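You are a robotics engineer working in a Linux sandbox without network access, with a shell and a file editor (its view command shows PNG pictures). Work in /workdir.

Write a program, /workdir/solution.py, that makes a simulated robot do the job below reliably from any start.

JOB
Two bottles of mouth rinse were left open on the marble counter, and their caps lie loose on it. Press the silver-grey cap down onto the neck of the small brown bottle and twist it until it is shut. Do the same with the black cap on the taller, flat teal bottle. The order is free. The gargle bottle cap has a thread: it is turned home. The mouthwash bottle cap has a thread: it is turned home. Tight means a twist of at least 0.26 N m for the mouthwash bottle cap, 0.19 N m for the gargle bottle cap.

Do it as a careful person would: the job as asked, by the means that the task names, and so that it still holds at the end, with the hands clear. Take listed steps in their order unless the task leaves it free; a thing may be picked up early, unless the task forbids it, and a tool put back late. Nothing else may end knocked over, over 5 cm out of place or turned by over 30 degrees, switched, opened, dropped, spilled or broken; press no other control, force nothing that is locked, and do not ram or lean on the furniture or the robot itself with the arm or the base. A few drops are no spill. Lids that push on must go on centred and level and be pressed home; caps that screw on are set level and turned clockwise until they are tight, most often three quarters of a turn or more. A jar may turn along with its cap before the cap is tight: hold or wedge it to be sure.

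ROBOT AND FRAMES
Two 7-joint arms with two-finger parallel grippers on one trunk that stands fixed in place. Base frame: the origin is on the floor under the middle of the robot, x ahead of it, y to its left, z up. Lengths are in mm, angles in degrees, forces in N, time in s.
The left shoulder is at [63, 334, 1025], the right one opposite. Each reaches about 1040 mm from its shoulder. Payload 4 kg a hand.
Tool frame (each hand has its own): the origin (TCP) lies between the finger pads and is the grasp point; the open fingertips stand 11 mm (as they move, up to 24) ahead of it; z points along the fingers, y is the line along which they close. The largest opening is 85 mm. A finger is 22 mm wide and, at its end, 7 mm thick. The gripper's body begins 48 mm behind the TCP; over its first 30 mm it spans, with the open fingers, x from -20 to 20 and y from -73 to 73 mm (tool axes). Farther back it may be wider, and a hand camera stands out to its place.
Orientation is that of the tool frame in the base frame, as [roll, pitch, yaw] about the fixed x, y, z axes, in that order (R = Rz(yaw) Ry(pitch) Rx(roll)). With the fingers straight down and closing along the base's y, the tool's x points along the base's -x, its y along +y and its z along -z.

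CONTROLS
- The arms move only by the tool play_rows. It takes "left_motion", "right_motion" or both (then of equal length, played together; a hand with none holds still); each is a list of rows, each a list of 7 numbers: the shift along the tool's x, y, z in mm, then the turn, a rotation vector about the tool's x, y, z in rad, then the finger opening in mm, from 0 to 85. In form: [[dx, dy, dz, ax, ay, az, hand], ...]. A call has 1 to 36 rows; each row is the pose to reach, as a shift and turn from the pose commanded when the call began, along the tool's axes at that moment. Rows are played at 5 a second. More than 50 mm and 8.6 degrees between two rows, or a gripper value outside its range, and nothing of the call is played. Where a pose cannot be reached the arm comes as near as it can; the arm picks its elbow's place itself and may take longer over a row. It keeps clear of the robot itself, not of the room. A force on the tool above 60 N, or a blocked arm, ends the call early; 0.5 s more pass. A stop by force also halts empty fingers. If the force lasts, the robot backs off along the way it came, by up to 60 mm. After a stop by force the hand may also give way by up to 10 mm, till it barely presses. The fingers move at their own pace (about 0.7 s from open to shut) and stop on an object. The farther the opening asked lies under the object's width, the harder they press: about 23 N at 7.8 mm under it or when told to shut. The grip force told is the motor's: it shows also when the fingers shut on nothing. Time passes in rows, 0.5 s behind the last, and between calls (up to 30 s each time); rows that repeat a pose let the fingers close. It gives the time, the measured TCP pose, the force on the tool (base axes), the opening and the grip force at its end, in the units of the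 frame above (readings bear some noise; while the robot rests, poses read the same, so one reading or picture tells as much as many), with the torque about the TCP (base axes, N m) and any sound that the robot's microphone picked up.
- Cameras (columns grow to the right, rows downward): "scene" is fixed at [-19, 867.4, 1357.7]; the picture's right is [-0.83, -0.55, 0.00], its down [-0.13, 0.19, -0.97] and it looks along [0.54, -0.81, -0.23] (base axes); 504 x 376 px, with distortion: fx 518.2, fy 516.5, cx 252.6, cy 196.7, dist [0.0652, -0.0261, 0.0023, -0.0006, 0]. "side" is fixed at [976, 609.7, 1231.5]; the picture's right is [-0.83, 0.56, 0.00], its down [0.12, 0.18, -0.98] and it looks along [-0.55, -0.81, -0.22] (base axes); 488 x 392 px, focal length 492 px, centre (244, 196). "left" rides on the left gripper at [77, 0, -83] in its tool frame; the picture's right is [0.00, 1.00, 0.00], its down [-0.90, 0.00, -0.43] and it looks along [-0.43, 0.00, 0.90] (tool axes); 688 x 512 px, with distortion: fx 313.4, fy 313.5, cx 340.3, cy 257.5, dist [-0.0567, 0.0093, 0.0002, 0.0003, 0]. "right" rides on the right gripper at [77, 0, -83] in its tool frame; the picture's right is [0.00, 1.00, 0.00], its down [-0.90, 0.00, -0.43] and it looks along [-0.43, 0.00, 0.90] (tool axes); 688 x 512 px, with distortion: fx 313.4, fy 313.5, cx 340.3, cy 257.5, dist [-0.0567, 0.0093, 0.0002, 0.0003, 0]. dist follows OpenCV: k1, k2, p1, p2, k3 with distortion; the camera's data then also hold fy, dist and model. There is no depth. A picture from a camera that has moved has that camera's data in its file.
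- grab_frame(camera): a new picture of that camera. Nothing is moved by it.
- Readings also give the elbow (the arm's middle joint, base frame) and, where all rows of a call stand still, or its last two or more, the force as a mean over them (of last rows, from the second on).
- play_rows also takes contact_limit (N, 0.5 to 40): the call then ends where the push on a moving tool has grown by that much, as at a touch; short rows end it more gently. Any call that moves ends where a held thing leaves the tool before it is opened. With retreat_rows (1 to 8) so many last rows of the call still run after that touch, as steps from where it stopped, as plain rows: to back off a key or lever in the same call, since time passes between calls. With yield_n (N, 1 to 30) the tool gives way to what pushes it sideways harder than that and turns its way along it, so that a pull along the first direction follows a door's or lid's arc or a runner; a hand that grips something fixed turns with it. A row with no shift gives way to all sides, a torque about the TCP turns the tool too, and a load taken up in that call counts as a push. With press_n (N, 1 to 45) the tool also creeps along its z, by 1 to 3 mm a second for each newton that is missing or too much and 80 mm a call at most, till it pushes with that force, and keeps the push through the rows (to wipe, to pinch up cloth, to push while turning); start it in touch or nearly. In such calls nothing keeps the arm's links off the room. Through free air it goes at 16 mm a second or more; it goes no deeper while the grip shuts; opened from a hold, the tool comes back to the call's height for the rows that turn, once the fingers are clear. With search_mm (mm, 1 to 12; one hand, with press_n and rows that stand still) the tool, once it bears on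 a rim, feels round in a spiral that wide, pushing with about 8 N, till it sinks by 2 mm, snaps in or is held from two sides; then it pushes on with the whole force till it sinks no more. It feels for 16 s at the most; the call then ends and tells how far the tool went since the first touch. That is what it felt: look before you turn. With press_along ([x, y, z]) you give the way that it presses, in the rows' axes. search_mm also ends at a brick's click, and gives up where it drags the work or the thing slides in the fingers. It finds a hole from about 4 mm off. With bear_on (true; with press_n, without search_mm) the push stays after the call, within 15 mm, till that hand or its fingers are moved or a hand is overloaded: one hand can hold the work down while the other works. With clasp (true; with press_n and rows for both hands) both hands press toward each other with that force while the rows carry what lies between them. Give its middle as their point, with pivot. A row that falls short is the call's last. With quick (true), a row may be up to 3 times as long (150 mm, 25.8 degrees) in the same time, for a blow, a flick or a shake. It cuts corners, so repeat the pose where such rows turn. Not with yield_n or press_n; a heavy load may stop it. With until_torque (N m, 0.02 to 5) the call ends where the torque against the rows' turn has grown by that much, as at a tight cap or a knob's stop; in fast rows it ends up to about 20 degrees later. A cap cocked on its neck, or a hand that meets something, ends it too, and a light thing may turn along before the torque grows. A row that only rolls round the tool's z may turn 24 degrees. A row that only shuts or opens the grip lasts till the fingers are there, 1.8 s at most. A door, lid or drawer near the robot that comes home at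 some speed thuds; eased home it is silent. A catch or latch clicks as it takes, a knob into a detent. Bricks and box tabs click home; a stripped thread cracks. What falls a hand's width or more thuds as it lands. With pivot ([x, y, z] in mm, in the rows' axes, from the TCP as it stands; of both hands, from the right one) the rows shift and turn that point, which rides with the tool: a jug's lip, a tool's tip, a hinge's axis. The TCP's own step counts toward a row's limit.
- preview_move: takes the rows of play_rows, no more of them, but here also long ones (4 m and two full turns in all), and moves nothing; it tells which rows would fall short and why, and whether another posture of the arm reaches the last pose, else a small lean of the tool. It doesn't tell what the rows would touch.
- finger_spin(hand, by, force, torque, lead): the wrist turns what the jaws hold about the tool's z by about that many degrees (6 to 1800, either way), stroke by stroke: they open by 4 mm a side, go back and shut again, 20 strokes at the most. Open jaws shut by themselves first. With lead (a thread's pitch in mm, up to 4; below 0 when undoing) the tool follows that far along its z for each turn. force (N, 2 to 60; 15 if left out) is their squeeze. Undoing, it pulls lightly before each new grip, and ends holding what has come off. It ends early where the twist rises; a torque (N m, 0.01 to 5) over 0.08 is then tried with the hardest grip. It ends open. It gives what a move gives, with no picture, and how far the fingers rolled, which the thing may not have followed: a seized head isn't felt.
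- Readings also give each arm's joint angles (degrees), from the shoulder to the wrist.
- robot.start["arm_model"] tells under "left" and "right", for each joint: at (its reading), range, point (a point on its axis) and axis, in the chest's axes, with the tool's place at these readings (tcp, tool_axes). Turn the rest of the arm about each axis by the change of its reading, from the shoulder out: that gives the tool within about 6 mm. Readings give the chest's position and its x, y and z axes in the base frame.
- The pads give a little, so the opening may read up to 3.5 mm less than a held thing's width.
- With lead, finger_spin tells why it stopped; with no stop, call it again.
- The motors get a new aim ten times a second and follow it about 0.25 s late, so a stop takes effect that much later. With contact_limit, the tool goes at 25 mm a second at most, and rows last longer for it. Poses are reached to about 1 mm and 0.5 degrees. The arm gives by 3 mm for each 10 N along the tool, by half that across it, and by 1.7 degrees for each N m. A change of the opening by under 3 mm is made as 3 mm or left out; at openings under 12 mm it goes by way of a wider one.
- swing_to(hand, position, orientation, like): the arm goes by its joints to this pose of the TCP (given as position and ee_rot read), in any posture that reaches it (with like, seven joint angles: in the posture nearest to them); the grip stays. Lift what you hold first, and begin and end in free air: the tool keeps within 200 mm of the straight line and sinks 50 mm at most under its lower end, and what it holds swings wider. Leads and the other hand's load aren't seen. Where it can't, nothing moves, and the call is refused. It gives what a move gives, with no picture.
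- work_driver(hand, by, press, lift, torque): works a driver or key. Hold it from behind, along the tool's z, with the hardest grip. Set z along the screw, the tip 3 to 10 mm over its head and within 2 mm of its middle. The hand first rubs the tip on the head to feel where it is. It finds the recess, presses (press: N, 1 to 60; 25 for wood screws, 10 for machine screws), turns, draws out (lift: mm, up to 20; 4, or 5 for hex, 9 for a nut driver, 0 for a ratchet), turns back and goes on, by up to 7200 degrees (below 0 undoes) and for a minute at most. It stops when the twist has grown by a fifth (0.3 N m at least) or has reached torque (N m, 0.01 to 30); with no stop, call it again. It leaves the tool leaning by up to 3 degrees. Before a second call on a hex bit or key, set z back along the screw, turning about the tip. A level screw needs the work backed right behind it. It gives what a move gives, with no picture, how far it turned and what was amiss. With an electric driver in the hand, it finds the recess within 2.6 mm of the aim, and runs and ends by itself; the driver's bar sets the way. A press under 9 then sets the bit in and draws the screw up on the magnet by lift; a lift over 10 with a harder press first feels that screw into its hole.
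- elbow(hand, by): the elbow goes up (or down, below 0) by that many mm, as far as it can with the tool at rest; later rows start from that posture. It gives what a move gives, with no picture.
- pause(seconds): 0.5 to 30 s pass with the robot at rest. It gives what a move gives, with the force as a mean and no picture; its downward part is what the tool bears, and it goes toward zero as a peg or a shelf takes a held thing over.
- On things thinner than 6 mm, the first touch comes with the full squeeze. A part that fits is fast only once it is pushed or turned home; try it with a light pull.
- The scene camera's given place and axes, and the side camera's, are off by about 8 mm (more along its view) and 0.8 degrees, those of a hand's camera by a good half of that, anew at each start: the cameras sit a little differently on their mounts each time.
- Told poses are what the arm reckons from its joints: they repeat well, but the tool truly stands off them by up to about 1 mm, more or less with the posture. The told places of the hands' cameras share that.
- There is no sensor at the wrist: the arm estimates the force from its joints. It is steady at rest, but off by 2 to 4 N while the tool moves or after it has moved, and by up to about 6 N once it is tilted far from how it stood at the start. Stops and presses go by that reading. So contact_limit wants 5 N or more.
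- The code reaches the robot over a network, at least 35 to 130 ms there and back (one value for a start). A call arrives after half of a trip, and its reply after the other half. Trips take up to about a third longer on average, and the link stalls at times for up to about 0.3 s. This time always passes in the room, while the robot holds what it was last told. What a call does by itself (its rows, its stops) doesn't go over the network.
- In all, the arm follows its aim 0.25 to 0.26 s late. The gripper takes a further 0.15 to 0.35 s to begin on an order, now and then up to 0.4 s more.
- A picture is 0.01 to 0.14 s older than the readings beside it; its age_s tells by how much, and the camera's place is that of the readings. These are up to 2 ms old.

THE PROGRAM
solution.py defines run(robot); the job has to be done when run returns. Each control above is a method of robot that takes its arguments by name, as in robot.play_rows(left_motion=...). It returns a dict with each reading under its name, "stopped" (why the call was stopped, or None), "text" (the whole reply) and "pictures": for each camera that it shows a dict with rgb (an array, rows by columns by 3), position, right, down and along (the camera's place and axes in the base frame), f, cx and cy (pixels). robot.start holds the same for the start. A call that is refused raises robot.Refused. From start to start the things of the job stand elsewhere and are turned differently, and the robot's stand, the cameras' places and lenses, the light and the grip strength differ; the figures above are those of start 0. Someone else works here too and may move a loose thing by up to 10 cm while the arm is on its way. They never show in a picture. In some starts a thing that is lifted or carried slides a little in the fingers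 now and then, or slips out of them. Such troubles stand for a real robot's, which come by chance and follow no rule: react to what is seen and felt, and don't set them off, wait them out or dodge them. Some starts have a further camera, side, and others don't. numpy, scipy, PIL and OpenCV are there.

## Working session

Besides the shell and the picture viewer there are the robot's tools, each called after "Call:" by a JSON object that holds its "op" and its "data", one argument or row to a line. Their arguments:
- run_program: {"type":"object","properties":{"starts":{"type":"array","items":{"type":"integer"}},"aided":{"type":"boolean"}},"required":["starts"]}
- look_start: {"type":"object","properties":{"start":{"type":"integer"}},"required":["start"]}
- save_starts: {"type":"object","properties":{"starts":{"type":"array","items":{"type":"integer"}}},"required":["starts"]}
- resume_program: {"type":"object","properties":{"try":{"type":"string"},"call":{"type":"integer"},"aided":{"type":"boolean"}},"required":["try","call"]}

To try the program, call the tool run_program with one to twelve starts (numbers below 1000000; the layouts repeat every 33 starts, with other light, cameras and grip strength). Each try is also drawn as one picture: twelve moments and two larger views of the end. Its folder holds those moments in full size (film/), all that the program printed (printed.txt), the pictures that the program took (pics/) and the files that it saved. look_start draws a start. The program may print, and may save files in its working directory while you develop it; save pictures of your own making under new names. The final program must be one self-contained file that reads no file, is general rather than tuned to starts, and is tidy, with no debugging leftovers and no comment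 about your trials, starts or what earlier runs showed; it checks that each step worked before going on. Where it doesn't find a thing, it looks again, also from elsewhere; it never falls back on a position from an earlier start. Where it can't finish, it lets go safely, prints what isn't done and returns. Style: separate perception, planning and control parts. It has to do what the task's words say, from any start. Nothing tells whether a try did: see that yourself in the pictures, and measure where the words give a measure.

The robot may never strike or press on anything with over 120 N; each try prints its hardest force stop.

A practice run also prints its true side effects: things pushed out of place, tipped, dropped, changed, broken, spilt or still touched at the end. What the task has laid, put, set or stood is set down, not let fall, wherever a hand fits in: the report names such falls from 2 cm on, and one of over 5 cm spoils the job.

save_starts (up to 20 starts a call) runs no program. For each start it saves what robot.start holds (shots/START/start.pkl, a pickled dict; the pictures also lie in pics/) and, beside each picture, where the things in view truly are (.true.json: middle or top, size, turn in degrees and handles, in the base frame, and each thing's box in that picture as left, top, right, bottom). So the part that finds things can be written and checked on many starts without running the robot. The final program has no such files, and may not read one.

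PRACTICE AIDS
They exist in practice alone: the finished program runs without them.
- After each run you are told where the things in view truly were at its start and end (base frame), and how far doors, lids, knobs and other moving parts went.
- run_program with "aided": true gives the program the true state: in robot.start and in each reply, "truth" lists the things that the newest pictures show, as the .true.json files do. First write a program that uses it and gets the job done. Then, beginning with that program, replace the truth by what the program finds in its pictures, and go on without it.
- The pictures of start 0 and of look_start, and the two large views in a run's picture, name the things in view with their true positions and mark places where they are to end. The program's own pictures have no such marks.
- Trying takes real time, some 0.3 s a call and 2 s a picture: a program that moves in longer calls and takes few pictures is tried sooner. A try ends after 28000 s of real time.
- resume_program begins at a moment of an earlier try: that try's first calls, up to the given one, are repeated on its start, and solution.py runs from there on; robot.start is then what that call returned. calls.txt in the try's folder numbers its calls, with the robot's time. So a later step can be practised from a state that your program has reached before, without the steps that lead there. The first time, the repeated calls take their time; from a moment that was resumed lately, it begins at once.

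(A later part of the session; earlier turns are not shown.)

View /tmp/a.png

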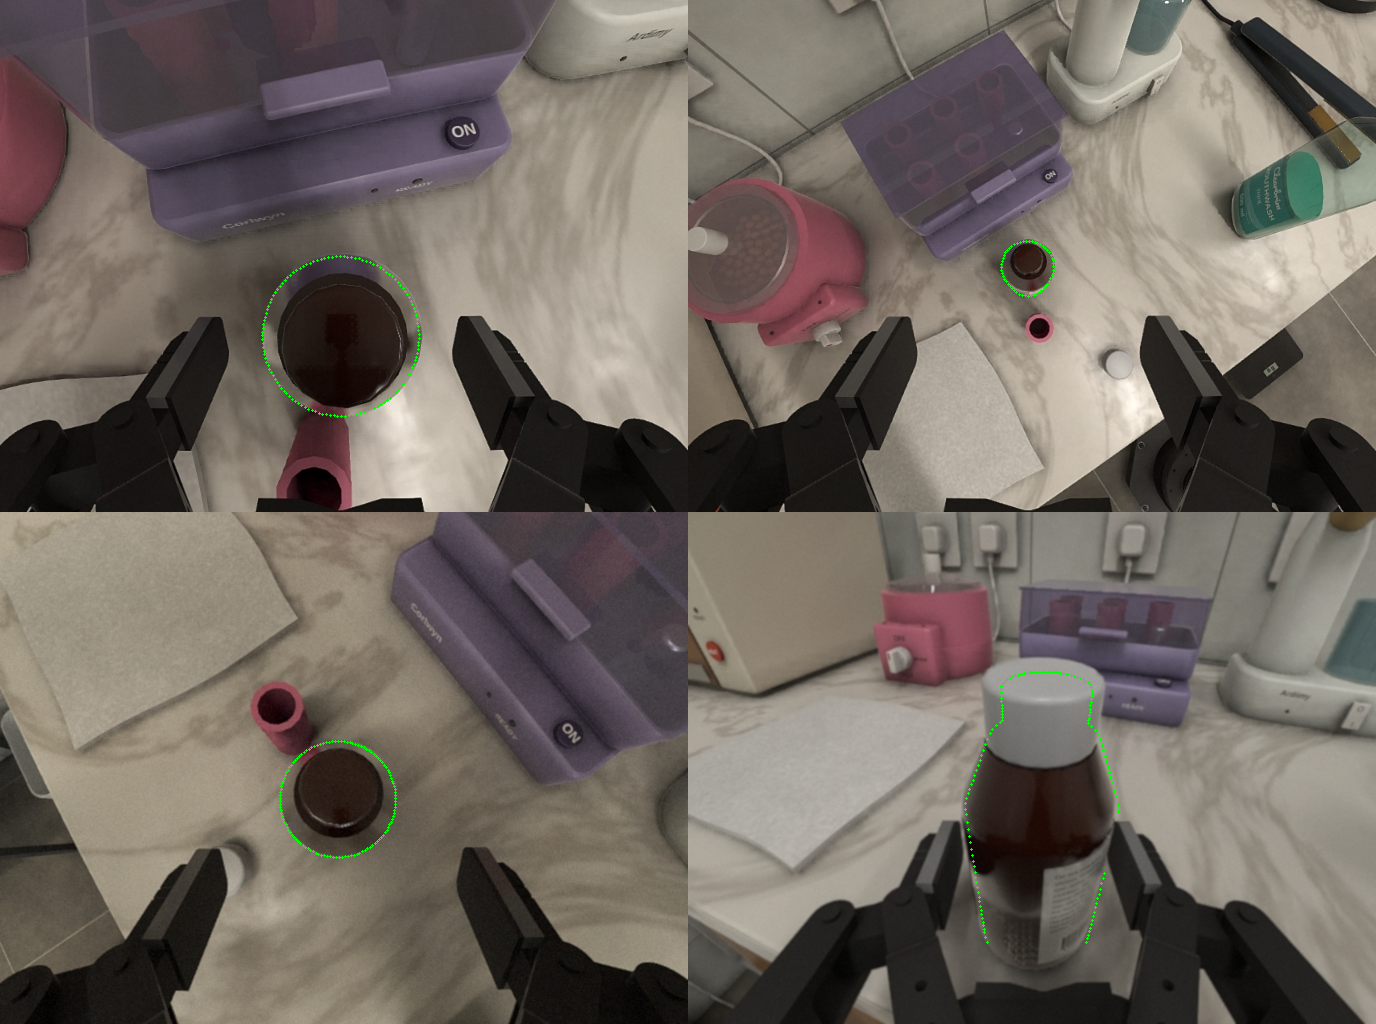

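```bash
cd /workdir && wc -l src/* && cat src/10_models.py src/20_perception.py
```

```text
  243 src/10_models.py
  597 src/20_perception.py
  487 src/30_planning.py
  150 src/40_control.py
  407 src/50_job.py
 1884 total
"""Screws the loose caps onto the gargle bottle and the mouthwash bottle.

One hand takes a bottle by its body, stands it near the front of the counter, where a hand
that points down can reach it, and holds it there. The other hand fetches the cap, centres it
over the neck as the holding hand's camera sees it, presses it on and turns it tight. The
bottle then goes back to its place.

Parts: models, perception, planning, control, and the job itself. Units: mm, degrees, N, N m.
"""
import itertools
from dataclasses import dataclass, field, replace
from functools import cached_property, lru_cache

import cv2
import numpy as np
from scipy import ndimage, optimize
from scipy.spatial.transform import Rotation

# ======================================================================================
# Models: the robot, the things of the job, and what is known of the counter
# ======================================================================================

LEFT, RIGHT = "left", "right"
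HANDS = (LEFT, RIGHT)
OTHER = {LEFT: RIGHT, RIGHT: LEFT}
SIDE = {LEFT: 1.0, RIGHT: -1.0}
SHOULDER = {hand: np.array([63.0, 334.0 * SIDE[hand], 1025.0]) for hand in HANDS}
UPPER_ARM, FOREARM, WRIST_TO_TCP = 421.0, 314.0, 310.0
WIDE_OPEN = 85.0
UP = np.array([0.0, 0.0, 1.0])


class Trouble(Exception):
    """A step did not work out; the text says what was seen or felt."""


def wrap(angle, period=360.0):
    return (angle + period / 2) % period - period / 2


def unit(vectors):
    return vectors / np.maximum(np.linalg.norm(vectors, axis=-1, keepdims=True), 1e-9)


def level(heading):
    """The horizontal unit vector with this heading."""
    angle = np.radians(heading)
    return np.stack([np.cos(angle), np.sin(angle), np.zeros_like(angle)], axis=-1)


def bearing(vectors):
    return np.degrees(np.arctan2(vectors[..., 1], vectors[..., 0]))


def make_pose(point, heading, pitch):
    """A tool pose: the TCP, then where the fingers point. The camera is on the upper side."""
    return np.array([*point, heading, pitch], dtype=float)


def shifted(pose, shift):
    return pose + np.array([*shift, 0.0, 0.0])


def tool_axes(poses):
    """The tool's x, y and z axes as the columns of a matrix, for one pose or many."""
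    ahead, pitch = level(poses[..., 3]), np.radians(poses[..., 4:5])
    z = ahead * np.cos(pitch) - UP * np.sin(pitch)
    x = ahead * np.sin(pitch) + UP * np.cos(pitch)
    return np.stack([x, np.cross(z, x), z], axis=-1)


@lru_cache(maxsize=None)
def hand_boxes(opening):
    """Boxes around the parts of a hand in its tool frame, as (box, low or high corner, xyz)."""
    half = opening / 2
    tip = 11 + 12.5 * np.sqrt(1 - (opening / WIDE_OPEN) ** 2)
    finger = [((-11, half, -27), (11, half + 8, tip)),
              ((-14, half, -38), (14, half + 18, -20)),
              ((-20, half - 6, -50), (20, 73, -34))]
    mirrored = [((a[0], -b[1], a[2]), (b[0], -a[1], b[2])) for a, b in finger]
    body = [((-20, -73, -95), (20, 73, -48)),
            ((-36, -38, -150), (36, 38, -95)),
            ((-57, -18, -122), (-20, 18, -85)),
            ((36, -25, -125), (97, 25, -84)),
            ((0, -45, -165), (80, 45, -141)),
            ((-44, -44, -355), (44, 44, -150))]
    return np.array(finger + mirrored + body, dtype=float)


@lru_cache(maxsize=None)
def hand_points(opening):
    """Points on the faces of the hand's boxes."""
    points = []
    for low, high in hand_boxes(opening):
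        spacing = max(14.0, min(high - low) / 3)
        ticks = [np.linspace(a, b, int(np.ceil((b - a) / spacing)) + 1) for a, b in zip(low, high)]
        grid = np.stack(np.meshgrid(*ticks), axis=-1).reshape(-1, 3)
        points.append(grid[((grid == low) | (grid == high)).any(axis=1)])
    return np.vstack(points)


@dataclass(frozen=True)
class Shape:
    """An upright thing, by its sections: (height, half length, half width) from the foot up."""
    name: str
    sections: tuple

    @property
    def height(self):
        return self.sections[-1][0]

    @property
    def width(self):
        return 2 * self.sections[0][2]

    @property
    def is_flat(self):
        return self.sections[0][1] > self.sections[0][2]

    def halves(self, heights):
        levels, lengths, widths = np.transpose(self.sections)
        return np.interp(heights, levels, lengths), np.interp(heights, levels, widths)


GARGLE = Shape("gargle bottle", (
    (0, 27, 27), (82, 27, 27), (108, 16.5, 16.5), (108.1, 13, 13), (124, 13, 13)))
MOUTHWASH = Shape("mouthwash bottle", (
    (0, 40, 21), (157, 40, 21), (190, 16.5, 16.5), (190.1, 13, 13), (206.5, 13, 13)))
GREY_CAP = Shape("gargle bottle cap", ((0, 17, 17), (20, 17, 17)))
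BLACK_CAP = Shape("mouthwash bottle cap", ((0, 17, 17), (20, 17, 17)))
CAPS = (GREY_CAP, BLACK_CAP)
CAP_RADIUS, CAP_HEIGHT = 17.0, 20.0


@dataclass(frozen=True)
class Job:
    """`holds` are the ways to hold the bottle for capping, as (pitch, height of the grip, how far
    the axis lies ahead of the TCP): all but level, or the camera is in the capping hand's way."""
    bottle: Shape
    cap: Shape
    holds: tuple
    tight: float


JOBS = (Job(GARGLE, GREY_CAP, holds=((10.0, 56.0, 8.0), (4.0, 69.0, 7.0)), tight=0.19),
        Job(MOUTHWASH, BLACK_CAP, holds=((10.0, 133.0, 9.0), (3.0, 146.0, 9.0)), tight=0.26))
CAP_OF = {job.bottle: job.cap for job in JOBS}


@dataclass(frozen=True, eq=False)
class Thing:
    """A shape that stands somewhere: the middle of its foot, and the heading of its length, or
    that of its axis if it is a cap that is lying on its side."""
    shape: Shape
    foot: np.ndarray
    yaw: float = 0.0
    capped: bool = False
    lying: bool = False

    @property
    def has_heading(self):
        return self.shape.is_flat or self.lying

    def envelope(self, heights):
        """Half length and half width, with room for a cap on the neck."""
        return np.maximum(self.shape.halves(heights), CAP_RADIUS + 3.0 * self.lying)

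    @property
    def top(self):
        if self.shape in CAPS:
            return self.shape.width if self.lying else self.shape.height
        return self.shape.height + 4.0

    @property
    def seated_cap(self):
        """A bottle's cap as it sits on it, with its rim at the neck's foot."""
        return Thing(CAP_OF[self.shape], self.foot + self.shape.sections[-3][0] * UP)

    def distance(self, points):
        local = points - self.foot
        along, across = local @ level(self.yaw), local @ level(self.yaw + 90.0)
        length, width = self.envelope(local[..., 2])
        beside = np.hypot(np.maximum(np.abs(along) - (length - width), 0), across) - width
        above = local[..., 2] - self.top
        return np.where(above > 0, np.hypot(np.maximum(beside, 0), above), beside)

    def points(self):
        """Points on the envelope."""
        heights = np.linspace(0, self.top, int(self.top / 20) + 1)[:, None, None]
        length, width = self.envelope(heights)
        turns = np.arange(15.0, 360.0, 30.0)
        ends = np.sign(np.cos(np.radians(turns)))[:, None] * level(self.yaw)
        around = level(turns + self.yaw) * width + ends * (length - width)
        return (self.foot + around + heights * UP).reshape(-1, 3)


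class Clutter:
    """Whatever else stands on the counter, as heights over a grid."""
    CELL = 6.0
    LAYERS = 56

    def __init__(self, corner, heights):
        self.corner, self.heights = np.asarray(corner, dtype=float), heights

    @cached_property
    def field(self):
        free = (np.arange(self.LAYERS) + 0.5) * self.CELL > self.heights[..., None]
        free[-1] = False
        return (ndimage.distance_transform_edt(free).astype(np.float32) - 0.5) * self.CELL

    def distance(self, points):
        cells = np.floor((points - self.corner) / self.CELL).astype(int)
        inside = np.clip(cells, 0, np.array(self.field.shape) - 1)
        beyond = np.linalg.norm(cells - inside, axis=-1) * self.CELL
        return np.hypot(np.maximum(self.field[tuple(np.moveaxis(inside, -1, 0))], 0), beyond)


@dataclass(frozen=True, eq=False)
class World:
    """The counter's top and front edge, the clutter, the things of the job by their shape, and
    the grip poses that haven't worked out."""
    top: float
    edge: float
    clutter: Clutter
    things: dict = field(default_factory=dict)
    failed: tuple = ()

    def thing(self, shape):
        if shape not in self.things:
            raise Trouble(f"the {shape.name} doesn't show")
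        return self.things[shape]

    def with_thing(self, thing):
        return replace(self, things={**self.things, thing.shape: thing})

    def without(self, shape):
        return replace(self, things={s: t for s, t in self.things.items() if s != shape})

    def levelled(self, top):
        """The same world, with a better measure of the counter's height."""
        return replace(self, top=top, things={shape: replace(thing, foot=np.append(thing.foot[:2], top))
                                              for shape, thing in self.things.items()})


# ======================================================================================
# Perception: the hand cameras' true mounts, the counter, the things and the clutter
# ======================================================================================

FINEST_BLUR = 0.8      # in pixels


def blur(image, sigma):
    return cv2.GaussianBlur(image, (0, 0), sigma)


def lookup(image, pixels):
    """The image's values at pixels, which may have any leading shape."""
    flat = np.ascontiguousarray(pixels, dtype=np.float32).reshape(-1, 2)
    padded = np.vstack([flat, np.zeros((1024 - len(flat) % 1024, 2), np.float32)]).reshape(-1, 1024, 2)
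    values = cv2.remap(image, padded, None, cv2.INTER_LINEAR, borderMode=cv2.BORDER_CONSTANT)
    return values.reshape(-1, *image.shape[2:])[:len(flat)].reshape(*pixels.shape[:-1], *image.shape[2:])


def ramp(values, zero, one):
    return np.clip((values - zero) / (one - zero), 0, 1)


def grid_of(*ticks):
    return np.stack(np.meshgrid(*ticks, indexing="ij"), axis=-1)


class Camera:
    """A lens at a place; the columns of `axes` are the picture's right, down and along."""

    def __init__(self, picture, position, axes):
        self.position, self.axes = position, axes
        self.focal = np.array([picture["f"], picture.get("fy", picture["f"])], dtype=float)
        self.centre = np.array([picture["cx"], picture["cy"]], dtype=float)
        self.distortion = np.array(picture.get("dist", np.zeros(5)), dtype=float)

    def flatten(self, points):
        """Points on the plane one unit ahead of the lens, kept within a wide cone."""
        local = (points - self.position) @ self.axes
        return np.clip(local[..., :2] / np.maximum(local[..., 2:], 1e-3), -2.5, 2.5)

    def project(self, points):
        flat = self.flatten(points)
        x, y = flat[..., 0], flat[..., 1]
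        k1, k2, p1, p2, k3 = self.distortion
        r2 = np.minimum(x * x + y * y, 2.6)
        radial = 1 + r2 * (k1 + r2 * (k2 + r2 * k3))
        bent = np.stack([x * radial + 2 * p1 * x * y + p2 * (r2 + 2 * x * x),
                         y * radial + 2 * p2 * x * y + p1 * (r2 + 2 * y * y)], axis=-1)
        return bent * self.focal + self.centre

    def bearings(self, pixels):
        """Unit rays through pixels, in the camera's axes."""
        flat = ((pixels - self.centre) / self.focal).reshape(-1, 1, 2)
        flat = cv2.undistortPoints(flat, np.eye(3), self.distortion).reshape(-1, 2)
        return unit(np.column_stack([flat, np.ones(len(flat))]))


class View:
    """A picture from a hand, with the tool's place and the fingers' opening at that time."""

    def __init__(self, hand, picture, position, axes, opening):
        self.hand, self.picture, self.opening = hand, picture, opening
        self.tool_position, self.tool_axes = position, axes
        self.rgb = np.ascontiguousarray(picture["rgb"])
        told = Rotation.from_matrix(np.column_stack([picture[key] for key in ("right", "down", "along")]))
        self.told_mount = axes.T @ (np.asarray(picture["position"]) - position), axes.T @ told.as_matrix()
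        self.mount(*self.told_mount)

    def mount(self, position, axes):
        """Places the camera by its mount, given in the tool frame."""
        self.camera = Camera(self.picture, self.tool_position + self.tool_axes @ position, self.tool_axes @ axes)
        self.open_sight = np.ones(self.rgb.shape[:2], np.float32)
        for low, high in hand_boxes(round(min(self.opening, WIDE_OPEN)))[:7]:
            corners = grid_of(*np.linspace(low, high, 5).T) @ self.tool_axes.T + self.tool_position
            self.cover(self.open_sight, corners, 3)

    def cover(self, mask, points, border):
        """Clears a mask where a convex thing shows, with a border in pixels."""
        points = points.reshape(-1, 3)
        points = points[(points - self.camera.position) @ self.camera.axes[:, 2] > 5]
        if len(points):
            hull = cv2.convexHull(np.round(self.camera.project(points)).astype(np.int32))
            cv2.fillConvexPoly(mask, hull, 0)
            cv2.polylines(mask, [hull], True, 0, 2 * border + 1)

    def sees(self, points):
        return lookup(self.open_sight, self.camera.project(points)) > 0.99

    def balance(self, white):
        """Sets up brightness and tint, relative to the counter's colour."""
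        logs = np.log((blur(self.rgb.astype(np.float32), 0.8) + 8) / np.float32(white + 8))
        self.bright = np.exp(logs.mean(axis=2))
        self.red, self.blue = logs[..., 0] - logs[..., 1], logs[..., 2] - logs[..., 1]
        self._shape, self._tint, self._slopes = None, None, {}

    def tint(self, shape):
        """How much each pixel has of a shape's colour. What is derived is kept for one shape at a time."""
        if shape != self._shape:
            self._shape, self._tint, self._slopes = shape, LOOKS[shape].tint(self).astype(np.float32), {}
        return self._tint

    def steps(self, points, normals, shape, sigma):
        """The steps of three shades and of a shape's tint across an edge, at its points."""
        tint, stride = self.tint(shape), round(sigma / FINEST_BLUR)
        if sigma not in self._slopes:
            shades = [self.bright, 2 * self.bright * self.red, 2 * self.bright * self.blue, tint]
            smooth = blur(np.dstack(shades), sigma)
            self._slopes[sigma] = [
                cv2.Sobel(smooth, cv2.CV_32F, *order, scale=np.hypot(sigma, 1.0) * 2.5 / 8)[::stride, ::stride].copy()
                for order in ((1, 0), (0, 1))]
        pixels = self.camera.project(points) / stride
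        across, down = (lookup(slope, pixels) for slope in self._slopes[sigma])
        return across * normals[:, :1] + down * normals[:, 1:]

    def sharpness(self, points, normals, shape, sigma):
        """How well an edge shows, from 0 to 1: a faint edge all along beats a few strong bits."""
< truncated lines 369-568 >
...xHull(flat.astype(np.float32), returnPoints=False)[:, 0]
    hull = np.append(hull, hull[0])
    run = np.append(0, np.cumsum(np.linalg.norm(np.diff(flat[hull], axis=0), axis=1)))
    count = int(np.clip(run[-1] * camera.focal[0] / 3, 40, 130))
    marks = np.linspace(0, run[-1], count, endpoint=False)
    here, ahead = (np.column_stack([np.interp(marks + lead, run, axis) for axis in points[hull].T])
                   for lead in (0.0, 1e-4))
    return here, unit(camera.project(ahead) - camera.project(here))[:, ::-1] * (1, -1)


def outline(view, thing, parts):
    """The edges of a thing's parts that a view shows: points and normals."""
    camera, found = view.camera, []
    for part in parts:
        points, normals = contour(camera, solid(thing, part))
        shown = view.sees(points)
        for other in () if LOOKS[thing.shape].overlaid else set(parts) - {part}:
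            hull = cv2.convexHull(camera.project(solid(thing, other)).astype(np.float32))
            shown &= [cv2.pointPolygonTest(hull, tuple(pixel), True) < 1 for pixel in camera.project(points)]
        found.append((points[shown], normals[shown]))
    return [np.vstack(column) for column in zip(*found)]


def edge_scores(view, thing, shifts, step):
    """How well a view bears the thing's outline out, with the thing moved by each shift.
    `step` is the spacing of the shifts: the wider, the more blur, and the more the colour counts."""
    pixels_per_mm = view.camera.focal[0] / np.linalg.norm(thing.foot + thing.top / 2 * UP - view.camera.position)
    sigma = 2.0 ** np.clip(np.round(np.log2(0.5 * step * pixels_per_mm)), 0, 3) * FINEST_BLUR
    points, normals = outline(view, thing, parts_of(thing))
    scores = view.sharpness(points + shifts[:, None], normals, thing.shape, sigma)
    if step > 0.9:
        points, normals = outline(view, thing, [LOOKS[thing.shape].patch])
        fading = -view.steps(points + shifts[:, None], normals, thing.shape, sigma)[..., 3]
        scores += (step / 4) ** 2 * fading.sum(axis=1) / (len(points) + 20)
    return scores


def fit(views, thing, step, count, rise=0.0, turn=0.0):
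    """Moves a thing to where its outline lies on the pictures' edges, from coarse to fine: by about
    `count` steps across the counter, `rise` up or down and `turn` in yaw. Also returns the score."""
    height = thing.foot[2]
    turns = np.arange(-turn, turn + 1, 10.0) if turn and thing.has_heading else np.zeros(1)
    lifting = False
    while step > 0.15:
        ticks = np.arange(-count, count + 1) * step
        lifts = ticks[(np.abs(thing.foot[2] + ticks - height) <= rise) & lifting | (ticks == 0)]
        shifts = grid_of(ticks, ticks, lifts).reshape(-1, 3)
        tries = [replace(thing, yaw=thing.yaw + angle) for angle in turns]
        scores = np.array([sum(edge_scores(view, turned, shifts, step) for view in views) for turned in tries])
        best_try, best_shift = np.unravel_index(scores.argmax(), scores.shape)
        thing = replace(tries[best_try], foot=thing.foot + shifts[best_shift])
        step, count, lifting = step / 2, 4 if rise else 3, True
        turns = np.linspace(-4, 4, 5) * step if len(turns) > 1 else turns
    return thing, scores.max() / len(views)


def colour_support(views, thing):
    """How much more of the thing's colour there is just inside its patch's outline than outside."""
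    gains = []
    for view in views:
        points, normals = outline(view, thing, [LOOKS[thing.shape].patch])
        pixels = view.camera.project(points)
        gap = 4.0 * view.camera.focal[0] / np.linalg.norm(points - view.camera.position, axis=1, keepdims=True)
        inside, outside = (lookup(view.tint(thing.shape), pixels + side * gap * normals) for side in (-1, 1))
        gains.append(inside - outside)
    gains = np.concatenate(gains)
    return gains.sum() / (len(gains) + 10)


def share_in_sight(view, thing):
    return view.sees(solid(thing, LOOKS[thing.shape].patch)).mean()


def colour_peaks(views, shape, top, edge):
    """The few places on the counter where the pictures agree best on a shape's colour."""
    feet = grid_of(edge + np.arange(0.0, 380.0, 5.0), np.arange(-420.0, 421.0, 5.0), [top])[:, :, 0]
    height = LOOKS[shape].patch[-1][0] - 4.0
    ring = level(np.arange(0.0, 360.0, 45.0))
    scores, counts = np.zeros((2, *feet.shape[:2]))
    for view in views:
        core, around = (lookup(view.tint(shape), view.camera.project(
            feet[:, :, None] + height * UP + radius * ring)).mean(axis=-1) for radius in (8.0, shape.width))
        shown = view.sees(feet + height * UP)
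        scores += shown * (core - 0.7 * around)
        counts += shown
    scores = blur(scores / (counts + 1.0), 1.0)
    peaks = np.argwhere((scores == ndimage.maximum_filter(scores, 9)) & (scores > 0.12))
    return [feet[tuple(peak)] for peak in sorted(peaks, key=lambda peak: -scores[tuple(peak)])[:3]]


# ---- a cap in the fingers ----

PAD_FACE = np.array([0.6, 5.55])      # its edges, outward from the gripping face


def find_fingers(view, other, shape):
    """Where a view shows the TCP of the other hand, which is shut on a cap: by the light, crisp
    side faces of its pads. This leaves the errors of both arms' told poses out, as far as the
    pads are in sight: the less of them shows, the more the told pose counts."""
    facing = np.sign((view.camera.position - other.tool_position) @ other.tool_axes[:, 0])
    sides = (other.opening / 2 + PAD_FACE[:, None]) * (1, -1)
    lines = grid_of([11 * facing], sides.ravel(), np.arange(4.0, 21.0))[0].reshape(-1, 3)
    points = lines @ other.tool_axes.T + other.tool_position
    points = points[view.sees(points)]
    normals = unit(view.camera.project(points + other.tool_axes[:, 2]) - view.camera.project(points))[:, ::-1] * (1, -1)
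    shift = np.zeros(3)
    for span, sigma in ((3.5, 1.6), (0.7, 0.8)):
        ticks = np.linspace(-span, span, 25)
        shifts = shift + grid_of(ticks, ticks, [0.0]).reshape(-1, 3)
        scores = view.sharpness(points + shifts[:, None], normals, shape, sigma)
        shift = shifts[(scores - 0.01 * (shifts ** 2).sum(axis=1)).argmax()]
    return other.tool_position + shift


def find_held_cap(views, tcps, shape, below):
    """From the TCP, which each view has at its own place, to the middle of a held cap's rim, and
    how well the cap shows. The jaws keep it midway; `below` is where it is expected."""
    x_axis, offset = views[-1].tool_axes[:, 0], -below * UP
    for span, sigma in ((10.0, 1.6), (1.2, 0.8)):
        ticks = np.linspace(-span, span, 31)
        shifts = grid_of(ticks, ticks).reshape(-1, 2) @ np.array([x_axis, UP])
        scores = 0.0
        for view, tcp in zip(views, tcps):
            points, normals = contour(view.camera, solid(Thing(shape, tcp + offset), CAP_SIDE))
            arcs = np.abs(normals[:, 1]) > 0.6
            arcs &= (normals[:, 1] > 0) | (view is views[-1])
            scores = scores + view.sharpness(points[arcs] + shifts[:, None], normals[arcs], shape, sigma)
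        offset = offset + shifts[scores.argmax()]
    return offset, scores.max() / len(views)


# ---- the clutter ----

MAP_STEP = 2.0
UNKNOWN_HEIGHT = 260.0
WORK_DEPTH, WORK_FLANK = 350.0, 180.0      # the work area: from the edge, and beside the things


def survey_plane(views, things, plane):
    """For each view: where it has the plane in sight, where the things of the job hide it, and
    where it shows the marble's colour."""
    masks = []
    for view in views:
        pixels, free = view.camera.project(plane), np.ones_like(view.open_sight)
        for thing in things:
            view.cover(free, thing.points(), 4)
        bright, red, blue, free = (lookup(image, pixels) for image in (view.bright, view.red, view.blue, free))
        shown, plain = view.sees(plane), (bright > 0.5) & (np.hypot(red, blue) < 0.08)
        masks.append((shown, shown & (free < 0.99), shown & (free >= 0.99) & plain))
    return np.swapaxes(masks, 0, 1)


def map_clutter(views, things, top, edge, flanks):
    """Where most views show another colour than the marble's, something stands, as high as the
    lowest point through which a camera sees the counter. White things don't show that way, so
    all that lies outside the work area counts as taken."""
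    plane = grid_of(edge + np.arange(1.0, 500.0, MAP_STEP), np.arange(-659.0, 660.0, MAP_STEP), [top])[:, :, 0]
    shown, hidden, plain = survey_plane(views, things, plane)
    coloured = (shown & ~hidden & ~plain).sum(axis=0) > 2.5 * plain.sum(axis=0) + 0.4 * hidden.sum(axis=0)
    coloured &= plane[..., 0] > edge + 12
    for thing in things:
        coloured &= thing.distance(plane) > 10.0
    coloured = ndimage.binary_dilation(ndimage.binary_erosion(coloured, iterations=4), iterations=5)
    spacing = int(Clutter.CELL / MAP_STEP)
    feet, taken = plane[1::spacing, 1::spacing], coloured[1::spacing, 1::spacing]
    heights = UNKNOWN_HEIGHT * taken
    for view, bare in zip(views, (plain & ~coloured).astype(np.float32)):
        eye = view.camera.position
        for height in np.arange(Clutter.CELL, min(UNKNOWN_HEIGHT, eye[2] - top - 40), Clutter.CELL):
            hits = eye + (feet + height * UP - eye) * (eye[2] - top) / (eye[2] - top - height)
            clear = lookup(bare, ((hits - plane[0, 0]) / MAP_STEP)[..., 1::-1]) > 0.99
            heights[clear] = np.minimum(heights[clear], height)
    heights = ndimage.maximum_filter(heights, 5) * taken
    outside = (feet[..., 0] > edge + WORK_DEPTH) | (feet[..., 1] < flanks[0]) | (feet[..., 1] > flanks[1])
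    heights[outside] = UNKNOWN_HEIGHT
    front = 25
    return Clutter(plane[0, 0] - (1 + front * Clutter.CELL, 1, 0), np.pad(heights, ((front, 0), (0, 0))))


# ---- all of it together ----

CLEAR_OUTLINE = 0.32       # the least edge score of a thing that is really there
SHADED = 0.78              # the share of the usual scores that will do for a cap on its side
TRACKING_REACH = 25.0


def best_of(found):
    """The best thing among pairs of a merit and a thing, or None."""
    return max(found, key=lambda pair: pair[0])[1] if found else None


class Eyes:
    """Tells from the hands' pictures where things are. The first survey sets it up."""

    def __init__(self):
        self.mounts = self.whites = self.plane = self.edge = self.flanks = None

    def set_up(self, views):
        self.mounts, spots = calibrate(views)
        self.plane, self.edge = find_counter(views, spots)
        self.whites = {hand: counter_colour([view for view in views if view.hand == hand], self.plane, self.edge)
                       for hand in HANDS}

    def prepare(self, view):
        view.mount(*self.mounts[view.hand])
        view.balance(self.whites[view.hand])
        return view

    def search(self, views, shape):
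        """The thing of this shape that is on the counter, or None."""
        state, count = ("lying", 3) if shape in CAPS else ("capped", 7)
        fits = [fit(views, Thing(shape, foot, **{state: is_so}), 4.0, count, turn=90.0)
                for foot in colour_peaks(views, shape, self.plane, self.edge) for is_so in (False, True)]
        found = []
        for thing, score in fits:
            support, share = colour_support(views, thing), SHADED if thing.lying else 1.0
            if score > share * CLEAR_OUTLINE and support > share * LOOKS[shape].telling:
                found.append((support + 0.7 * score - 0.1 * thing.lying, thing))
        return best_of(found)

    def survey(self, views, before):
        """The world as both hands' pictures show it. `before` is the last one, if there is one:
        it has the better measure of the counter's height, and the turns that don't show."""
        if self.whites is None:
            self.set_up(views)
        views, things = [self.prepare(view) for view in views], []
        for job in JOBS:
            bottle = self.search(views, job.bottle)
            if bottle:
                capped = bool(colour_support(views, bottle.seated_cap) > 0.3)
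                bottle, _ = fit(views, replace(bottle, capped=capped), 1.4, 3, turn=10.0)
            things += filter(None, (bottle, None if bottle and bottle.capped else self.search(views, job.cap)))
        if not things:
            raise Trouble("neither bottles nor caps show")
        sides = [thing.foot[1] for thing in things]
        flanks = self.flanks or (min(sides) - WORK_FLANK, max(sides) + WORK_FLANK)
        if len(things) == 2 * len(JOBS):
            self.flanks = flanks
        world = World(self.plane, self.edge, map_clutter(views, things, self.plane, self.edge, flanks))
        for thing in things:
            known = before.things.get(thing.shape, thing) if before else thing
            yaw = known.yaw + thing.has_heading * wrap(thing.yaw - known.yaw, 180)
            world = world.with_thing(replace(thing, yaw=yaw))
        return replace(world.levelled(before.top), failed=before.failed) if before else world

    @staticmethod
    def track(view, thing, close):
        """The thing near where it is expected, or None. From close by, a bottle's height shows, too.
        One picture tells little of the distance, so the expected place wins in case of doubt."""
        rise = 4.0 if close and thing.shape not in CAPS else 0.0
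        found = []
        for step, count in ((4.0, 5), (1.6, 12), (1.3, 3)):
            seen, score = fit([view], thing, step, count, rise, turn=10.0)
            coloured = [seen, seen.seated_cap] if seen.capped else [seen]
            support = max(colour_support([view], part) for part in coloured)
            moved = np.linalg.norm(seen.foot - thing.foot)
            clear = score > CLEAR_OUTLINE * (SHADED if thing.lying else 1.0)
            if clear and support >= 0.1 * share_in_sight(view, thing) and moved < TRACKING_REACH:
                found.append((score + 0.1 * support - 0.004 * moved, seen))
        return best_of(found)

    def has_gone(self, view, thing):
        """Whether a view has a thing's place in sight, and doesn't show it there."""
        return share_in_sight(view, thing) > 0.8 and self.track(view, thing, close=False) is None

    @staticmethod
    def slide(view, bottle):
        """How much lower a carried bottle hangs than it is expected to."""
        ticks = np.linspace(-2.0, 2.0, 3)
        shifts = grid_of(ticks, ticks, np.arange(-20.0, 3.0)).reshape(-1, 3)
        return -shifts[edge_scores(view, bottle, shifts, 1.0).argmax(), 2]

    @staticmethod
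    def held_cap(holder_view, capper_view, shape, below):
        """The middle of a held cap's rim as the holder sees it, and the way to there from the TCP."""
        tcp = find_fingers(holder_view, capper_view, shape)
        offset, score = find_held_cap([holder_view, capper_view], [tcp, capper_view.tool_position], shape, below)
        if score < 0.25:
            raise Trouble(f"the {shape.name} doesn't show in the fingers")
        return tcp + offset, offset
```

```bash
cd /workdir && sed -n 120,330p src/20_perception.py
```

```text
        return (steps / (steps + 0.1)).sum(axis=-1) / (len(normals) + 20)


# ---- calibration ----

def pad_edges():
    """Points on the edges of the open finger pads (tool frame), and the ways to their dark sides."""
    lines = [((-11, 42.5, -20), (-11, 42.5, 5), (1, 0, 0), 12),
             ((-6, 42.5, 11.7), (6, 42.5, 11.7), (0, 0, -1), 6),
             ((11, 43.8, -23), (11, 43.8, 4), (0, -1, 0), 12),
             ((10.3, 43.4, 9.6), (10.3, 47.5, 9.6), (0, 0, -1), 6)]
    points, alongs, darks = (np.vstack(part) for part in zip(*[
        (np.linspace(a, b, count), np.tile(np.subtract(b, a), (count, 1)), np.tile(dark, (count, 1)))
        for a, b, dark, count in lines]))
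    return [np.vstack([part, part * (1, -1, 1)]) for part in (points, alongs, darks)]


def find_pad_edges(views):
    """Where one hand's pictures show the pads' edges: tool points, pixels and edge normals."""
    view = views[0]
    camera = Camera(view.picture, *view.told_mount)
    grey = np.mean([v.rgb.mean(axis=2) for v in views], axis=0)
    points, alongs, darks = pad_edges()
    tangents = unit(camera.project(points + 0.05 * alongs) - camera.project(points))
    normals = tangents[:, ::-1] * (1, -1)
    normals *= np.sign(((camera.project(points) - camera.project(points + darks)) * normals).sum(axis=1))[:, None]

    def rise(image, pixels, reach):
        return lookup(image, pixels + reach * normals) - lookup(image, pixels - reach * normals)

    shift = np.zeros(3)
    for span, sigma in ((18.0, 3.0), (3.0, 1.2), (0.7, 0.7)):
        shifts = shift + grid_of(*[np.linspace(-span, span, 19)] * 3).reshape(-1, 3) @ camera.axes.T
        rises = rise(blur(np.log(grey + 8), sigma), camera.project(points + shifts[:, None]), sigma)
        shift = shifts[np.minimum(rises, 0.6).sum(axis=1).argmax()]
    offsets = np.linspace(-2.5, 2.5, 51)[:, None, None]
    pixels = camera.project(points + shift) + offsets * normals
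    best = rise(blur(grey, 0.7), pixels, 0.7).argmax(axis=0)
    return points, pixels[best, np.arange(len(points))], normals


def match_features(views):
    """Pairs of rays to the same spot, as (first view, second view, rays in the one, in the other)."""
    sift, found = cv2.SIFT_create(2000, contrastThreshold=0.012), []
    for view in views:
        grey = cv2.createCLAHE(2.0, (4, 4)).apply(blur(view.rgb.mean(axis=2), 0.7).astype(np.uint8))
        keys, marks = sift.detectAndCompute(grey, cv2.erode(view.open_sight, np.ones((41, 41))).astype(np.uint8))
        found.append((view.camera.bearings(np.array([key.pt for key in keys])), marks))
    pairs = []
    for a, b in itertools.combinations(range(len(views)), 2):
        matches = [(best.queryIdx, best.trainIdx)
                   for best, second in cv2.BFMatcher().knnMatch(found[a][1], found[b][1], 2)
                   if best.distance < 0.8 * second.distance]
        if matches:
            first, second = np.transpose(matches)
            pairs.append((views[a], views[b], found[a][0][first], found[b][0][second]))
    return pairs


def ray_misses(a, b, rays_a, rays_b):
    """By how many pixels pairs of rays from two cameras fail to meet."""
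    rays_a, rays_b, base = rays_a @ a.axes.T, rays_b @ b.axes.T, unit(b.position - a.position)
    spread_ = np.hypot(*(np.linalg.norm(np.cross(base, rays), axis=1) for rays in (rays_a, rays_b)))
    return a.focal[0] * (np.cross(rays_a, rays_b) @ base) / spread_


def calibrate(views):
    """The cameras' true mounts, from the finger pads and from spots that several pictures share,
    and the points in the room that these spots are."""
    by_hand = {hand: [view for view in views if view.hand == hand] for hand in HANDS}
    pads = {hand: find_pad_edges(by_hand[hand]) for hand in HANDS}
    pairs = []
    for a, b, rays_a, rays_b in match_features(views):
        near = np.abs(ray_misses(a.camera, b.camera, rays_a, rays_b)) < 14
        pairs.append((a, b, rays_a[near], rays_b[near]))

    def mounts_of(errors):
        return {hand: (by_hand[hand][0].told_mount[0] + error[:3],
                       by_hand[hand][0].told_mount[1] @ Rotation.from_rotvec(error[3:], degrees=True).as_matrix())
                for hand, error in zip(HANDS, errors.reshape(2, 6))}

    def misses(errors):
        mounts = mounts_of(errors)
        cameras = {view: Camera(view.picture, view.tool_position + view.tool_axes @ mounts[view.hand][0],
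                                view.tool_axes @ mounts[view.hand][1]) for view in views}
        parts = [ray_misses(cameras[a], cameras[b], *rays) for a, b, *rays in pairs]
        for hand, (points, pixels, normals) in pads.items():
            shown = Camera(by_hand[hand][0].picture, *mounts[hand]).project(points)
            parts.append(np.tile(((shown - pixels) * normals).sum(axis=1), 2))
        return np.concatenate([*parts, errors * np.tile([0.03] * 3 + [0.4] * 3, 2)])

    errors = np.zeros(12)
    for scale in (10.0, 2.0, 0.5):
        errors = optimize.least_squares(misses, errors, loss="cauchy", f_scale=scale).x
    mounts = mounts_of(errors)
    for view in views:
        view.mount(*mounts[view.hand])
    spots = []
    for a, b, rays_a, rays_b in pairs:
        met = np.abs(ray_misses(a.camera, b.camera, rays_a, rays_b)) < 1
        rays_a, rays_b = rays_a[met] @ a.camera.axes.T, rays_b[met] @ b.camera.axes.T
        normal = np.cross(rays_a, rays_b)
        depths = (np.cross(b.camera.position - a.camera.position, rays_b) * normal).sum(1) / (normal ** 2).sum(1)
        spots.append((a.camera.position + depths[:, None] * rays_a)[np.linalg.norm(normal, axis=1) > 0.25])
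    return mounts, np.vstack(spots)


# ---- the counter ----

def find_counter(views, spots):
    """The height of the counter's top and the x of its front edge."""
    heights = spots[(spots[:, 2] > 600) & (spots[:, 2] < 1050), 2]
    if len(heights) < 40:
        raise Trouble("the counter doesn't show")
    top = heights[(np.abs(heights[:, None] - heights) < 2.5).sum(axis=1).argmax()]
    top = np.median(heights[np.abs(heights - top) < 4])
    xs = np.arange(380.0, 720.0, 2.0)
    plane = grid_of(xs, np.arange(-300.0, 301.0, 10.0), [top])[:, :, 0]
    rises = np.zeros(len(xs))
    for view in views:
        grey = blur(np.log(view.rgb.mean(axis=2) + 8), 1.0)
        ahead, behind = (plane + (side, 0, 0) for side in (4, -4))
        rise = lookup(grey, view.camera.project(ahead)) - lookup(grey, view.camera.project(behind))
        rises += (np.clip(rise, -0.3, 0.3) * view.sees(ahead) * view.sees(behind)).sum(axis=1)
    return float(top), float(xs[ndimage.gaussian_filter1d(rises, 1.5).argmax()])


def counter_colour(views, top, edge):
    plane = grid_of(edge + np.arange(15.0, 300.0, 8.0), np.arange(-280.0, 281.0, 8.0), [top]).reshape(-1, 3)
    return np.median(np.vstack([lookup(view.rgb.astype(np.float32), view.camera.project(plane[view.sees(plane)]))
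                                for view in views]), axis=0)


# ---- the things ----

@dataclass(frozen=True)
class Look:
    """How a shape shows: `parts` are convex, given by sections like the shape's own, `patch` is
    a part that has the thing's colour all over, `tint` tells how much each pixel has of it, and
    `telling` is the colour support that tells the thing from all else on the counter."""
    parts: tuple
    patch: tuple
    tint: object
    telling: float
    overlaid: bool = False      # whether one part's outline shows within another's


def neutral(view, most):
    """Grey and black look bluish beside the warm marble."""
    cool = blur(view.blue - view.red, 1.0)
    return ramp(cool, 0.025, 0.055) * ramp(cool, most + 0.06, most)


CAP_SIDE = ((0, 16.7, 16.7), (18.6, 16.7, 16.7), (20, 15.2, 15.2))
CAP_FACE = ((19, 16.4, 16.4),)
GARGLE_BODY = ((1, 26.5, 26.5), (83, 26.5, 26.5), (108.2, 16.9, 16.9))
GARGLE_NECK = ((108.2, 12.5, 12.5), (124, 12.5, 12.5))
MOUTHWASH_BODY = ((0, 38.8, 20.6), (159, 38.8, 20.6), (189.5, 19.3, 9.7))
MOUTHWASH_NECK = ((188.8, 12.9, 12.9), (206, 12.9, 12.9))
LIQUID = ((99, 38.2, 20.1),)
SQUARENESS = 2.5       # of the flat bottle's section; an ellipse has 2
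LOOKS = {
    GARGLE: Look((GARGLE_BODY, GARGLE_NECK), GARGLE_BODY[1:],
                 lambda view: ramp(view.bright, 0.55, 0.4) * ramp(view.red - view.blue, 0.08, 0.2), 0.16),
    MOUTHWASH: Look((MOUTHWASH_BODY, MOUTHWASH_NECK, LIQUID), LIQUID,
                    lambda view: ramp(-view.red, 0.2, 0.55) * ramp(view.blue, 0.06, 0.0), 0.16, overlaid=True),
    GREY_CAP: Look((CAP_SIDE, CAP_FACE), CAP_SIDE,
                   lambda view: neutral(view, 0.12) * ramp(view.bright, 0.28, 0.4) * ramp(view.bright, 1.35, 1.2),
                   0.47, overlaid=True),
    BLACK_CAP: Look((CAP_SIDE,), CAP_SIDE,
                    lambda view: ramp(view.bright, 0.65, 0.4) * ramp(np.hypot(view.red, view.blue), 0.17, 0.11),
                    0.45)}


def parts_of(thing):
    """The parts that show: on a capped bottle, the cap in place of the neck."""
    parts = LOOKS[thing.shape].parts
    if not thing.capped:
        return parts[:1] if thing.lying else parts
    body, neck, *others = parts
    return body, tuple((neck[0][0] + height, *halves) for height, *halves in CAP_SIDE), *others


def solid(thing, sections):
    """Points round the sections of a part."""
    heights, lengths, widths = np.transpose(sections)[..., None]
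    power = np.where(lengths > widths, 2 / SQUARENESS, 1.0)
    turns = np.radians(np.arange(0.0, 360.0, 4.0))
    along, across = (np.sign(wave(turns)) * np.abs(wave(turns)) ** power for wave in (np.cos, np.sin))
    local = np.stack(np.broadcast_arrays(lengths * along, widths * across, heights), axis=-1).reshape(-1, 3)
    if thing.lying:
        local = local[:, ::-1] + (-CAP_HEIGHT / 2, 0.0, CAP_RADIUS)
    return thing.foot + local @ np.array([level(thing.yaw), level(thing.yaw + 90.0), UP])


def contour(camera, points):
    """Evenly spaced points on a convex part's outline, and their outward normals in the picture."""
    flat = camera.flatten(points)
    hull = cv2.convexHull(flat.astype(np.float32), returnPoints=False)[:, 0]
    hull = np.append(hull, hull[0])
    run = np.append(0, np.cumsum(np.linalg.norm(np.diff(flat[hull], axis=0), axis=1)))
    count = int(np.clip(run[-1] * camera.focal[0] / 3, 40, 130))
    marks = np.linspace(0, run[-1], count, endpoint=False)
    here, ahead = (np.column_stack([np.interp(marks + lead, run, axis) for axis in points[hull].T])
                   for lead in (0.0, 1e-4))
    return here, unit(camera.project(ahead) - camera.project(here))[:, ::-1] * (1, -1)


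def outline(view, thing, parts):
    """The edges of a thing's parts that a view shows: points and normals."""
    camera, found = view.camera, []
```

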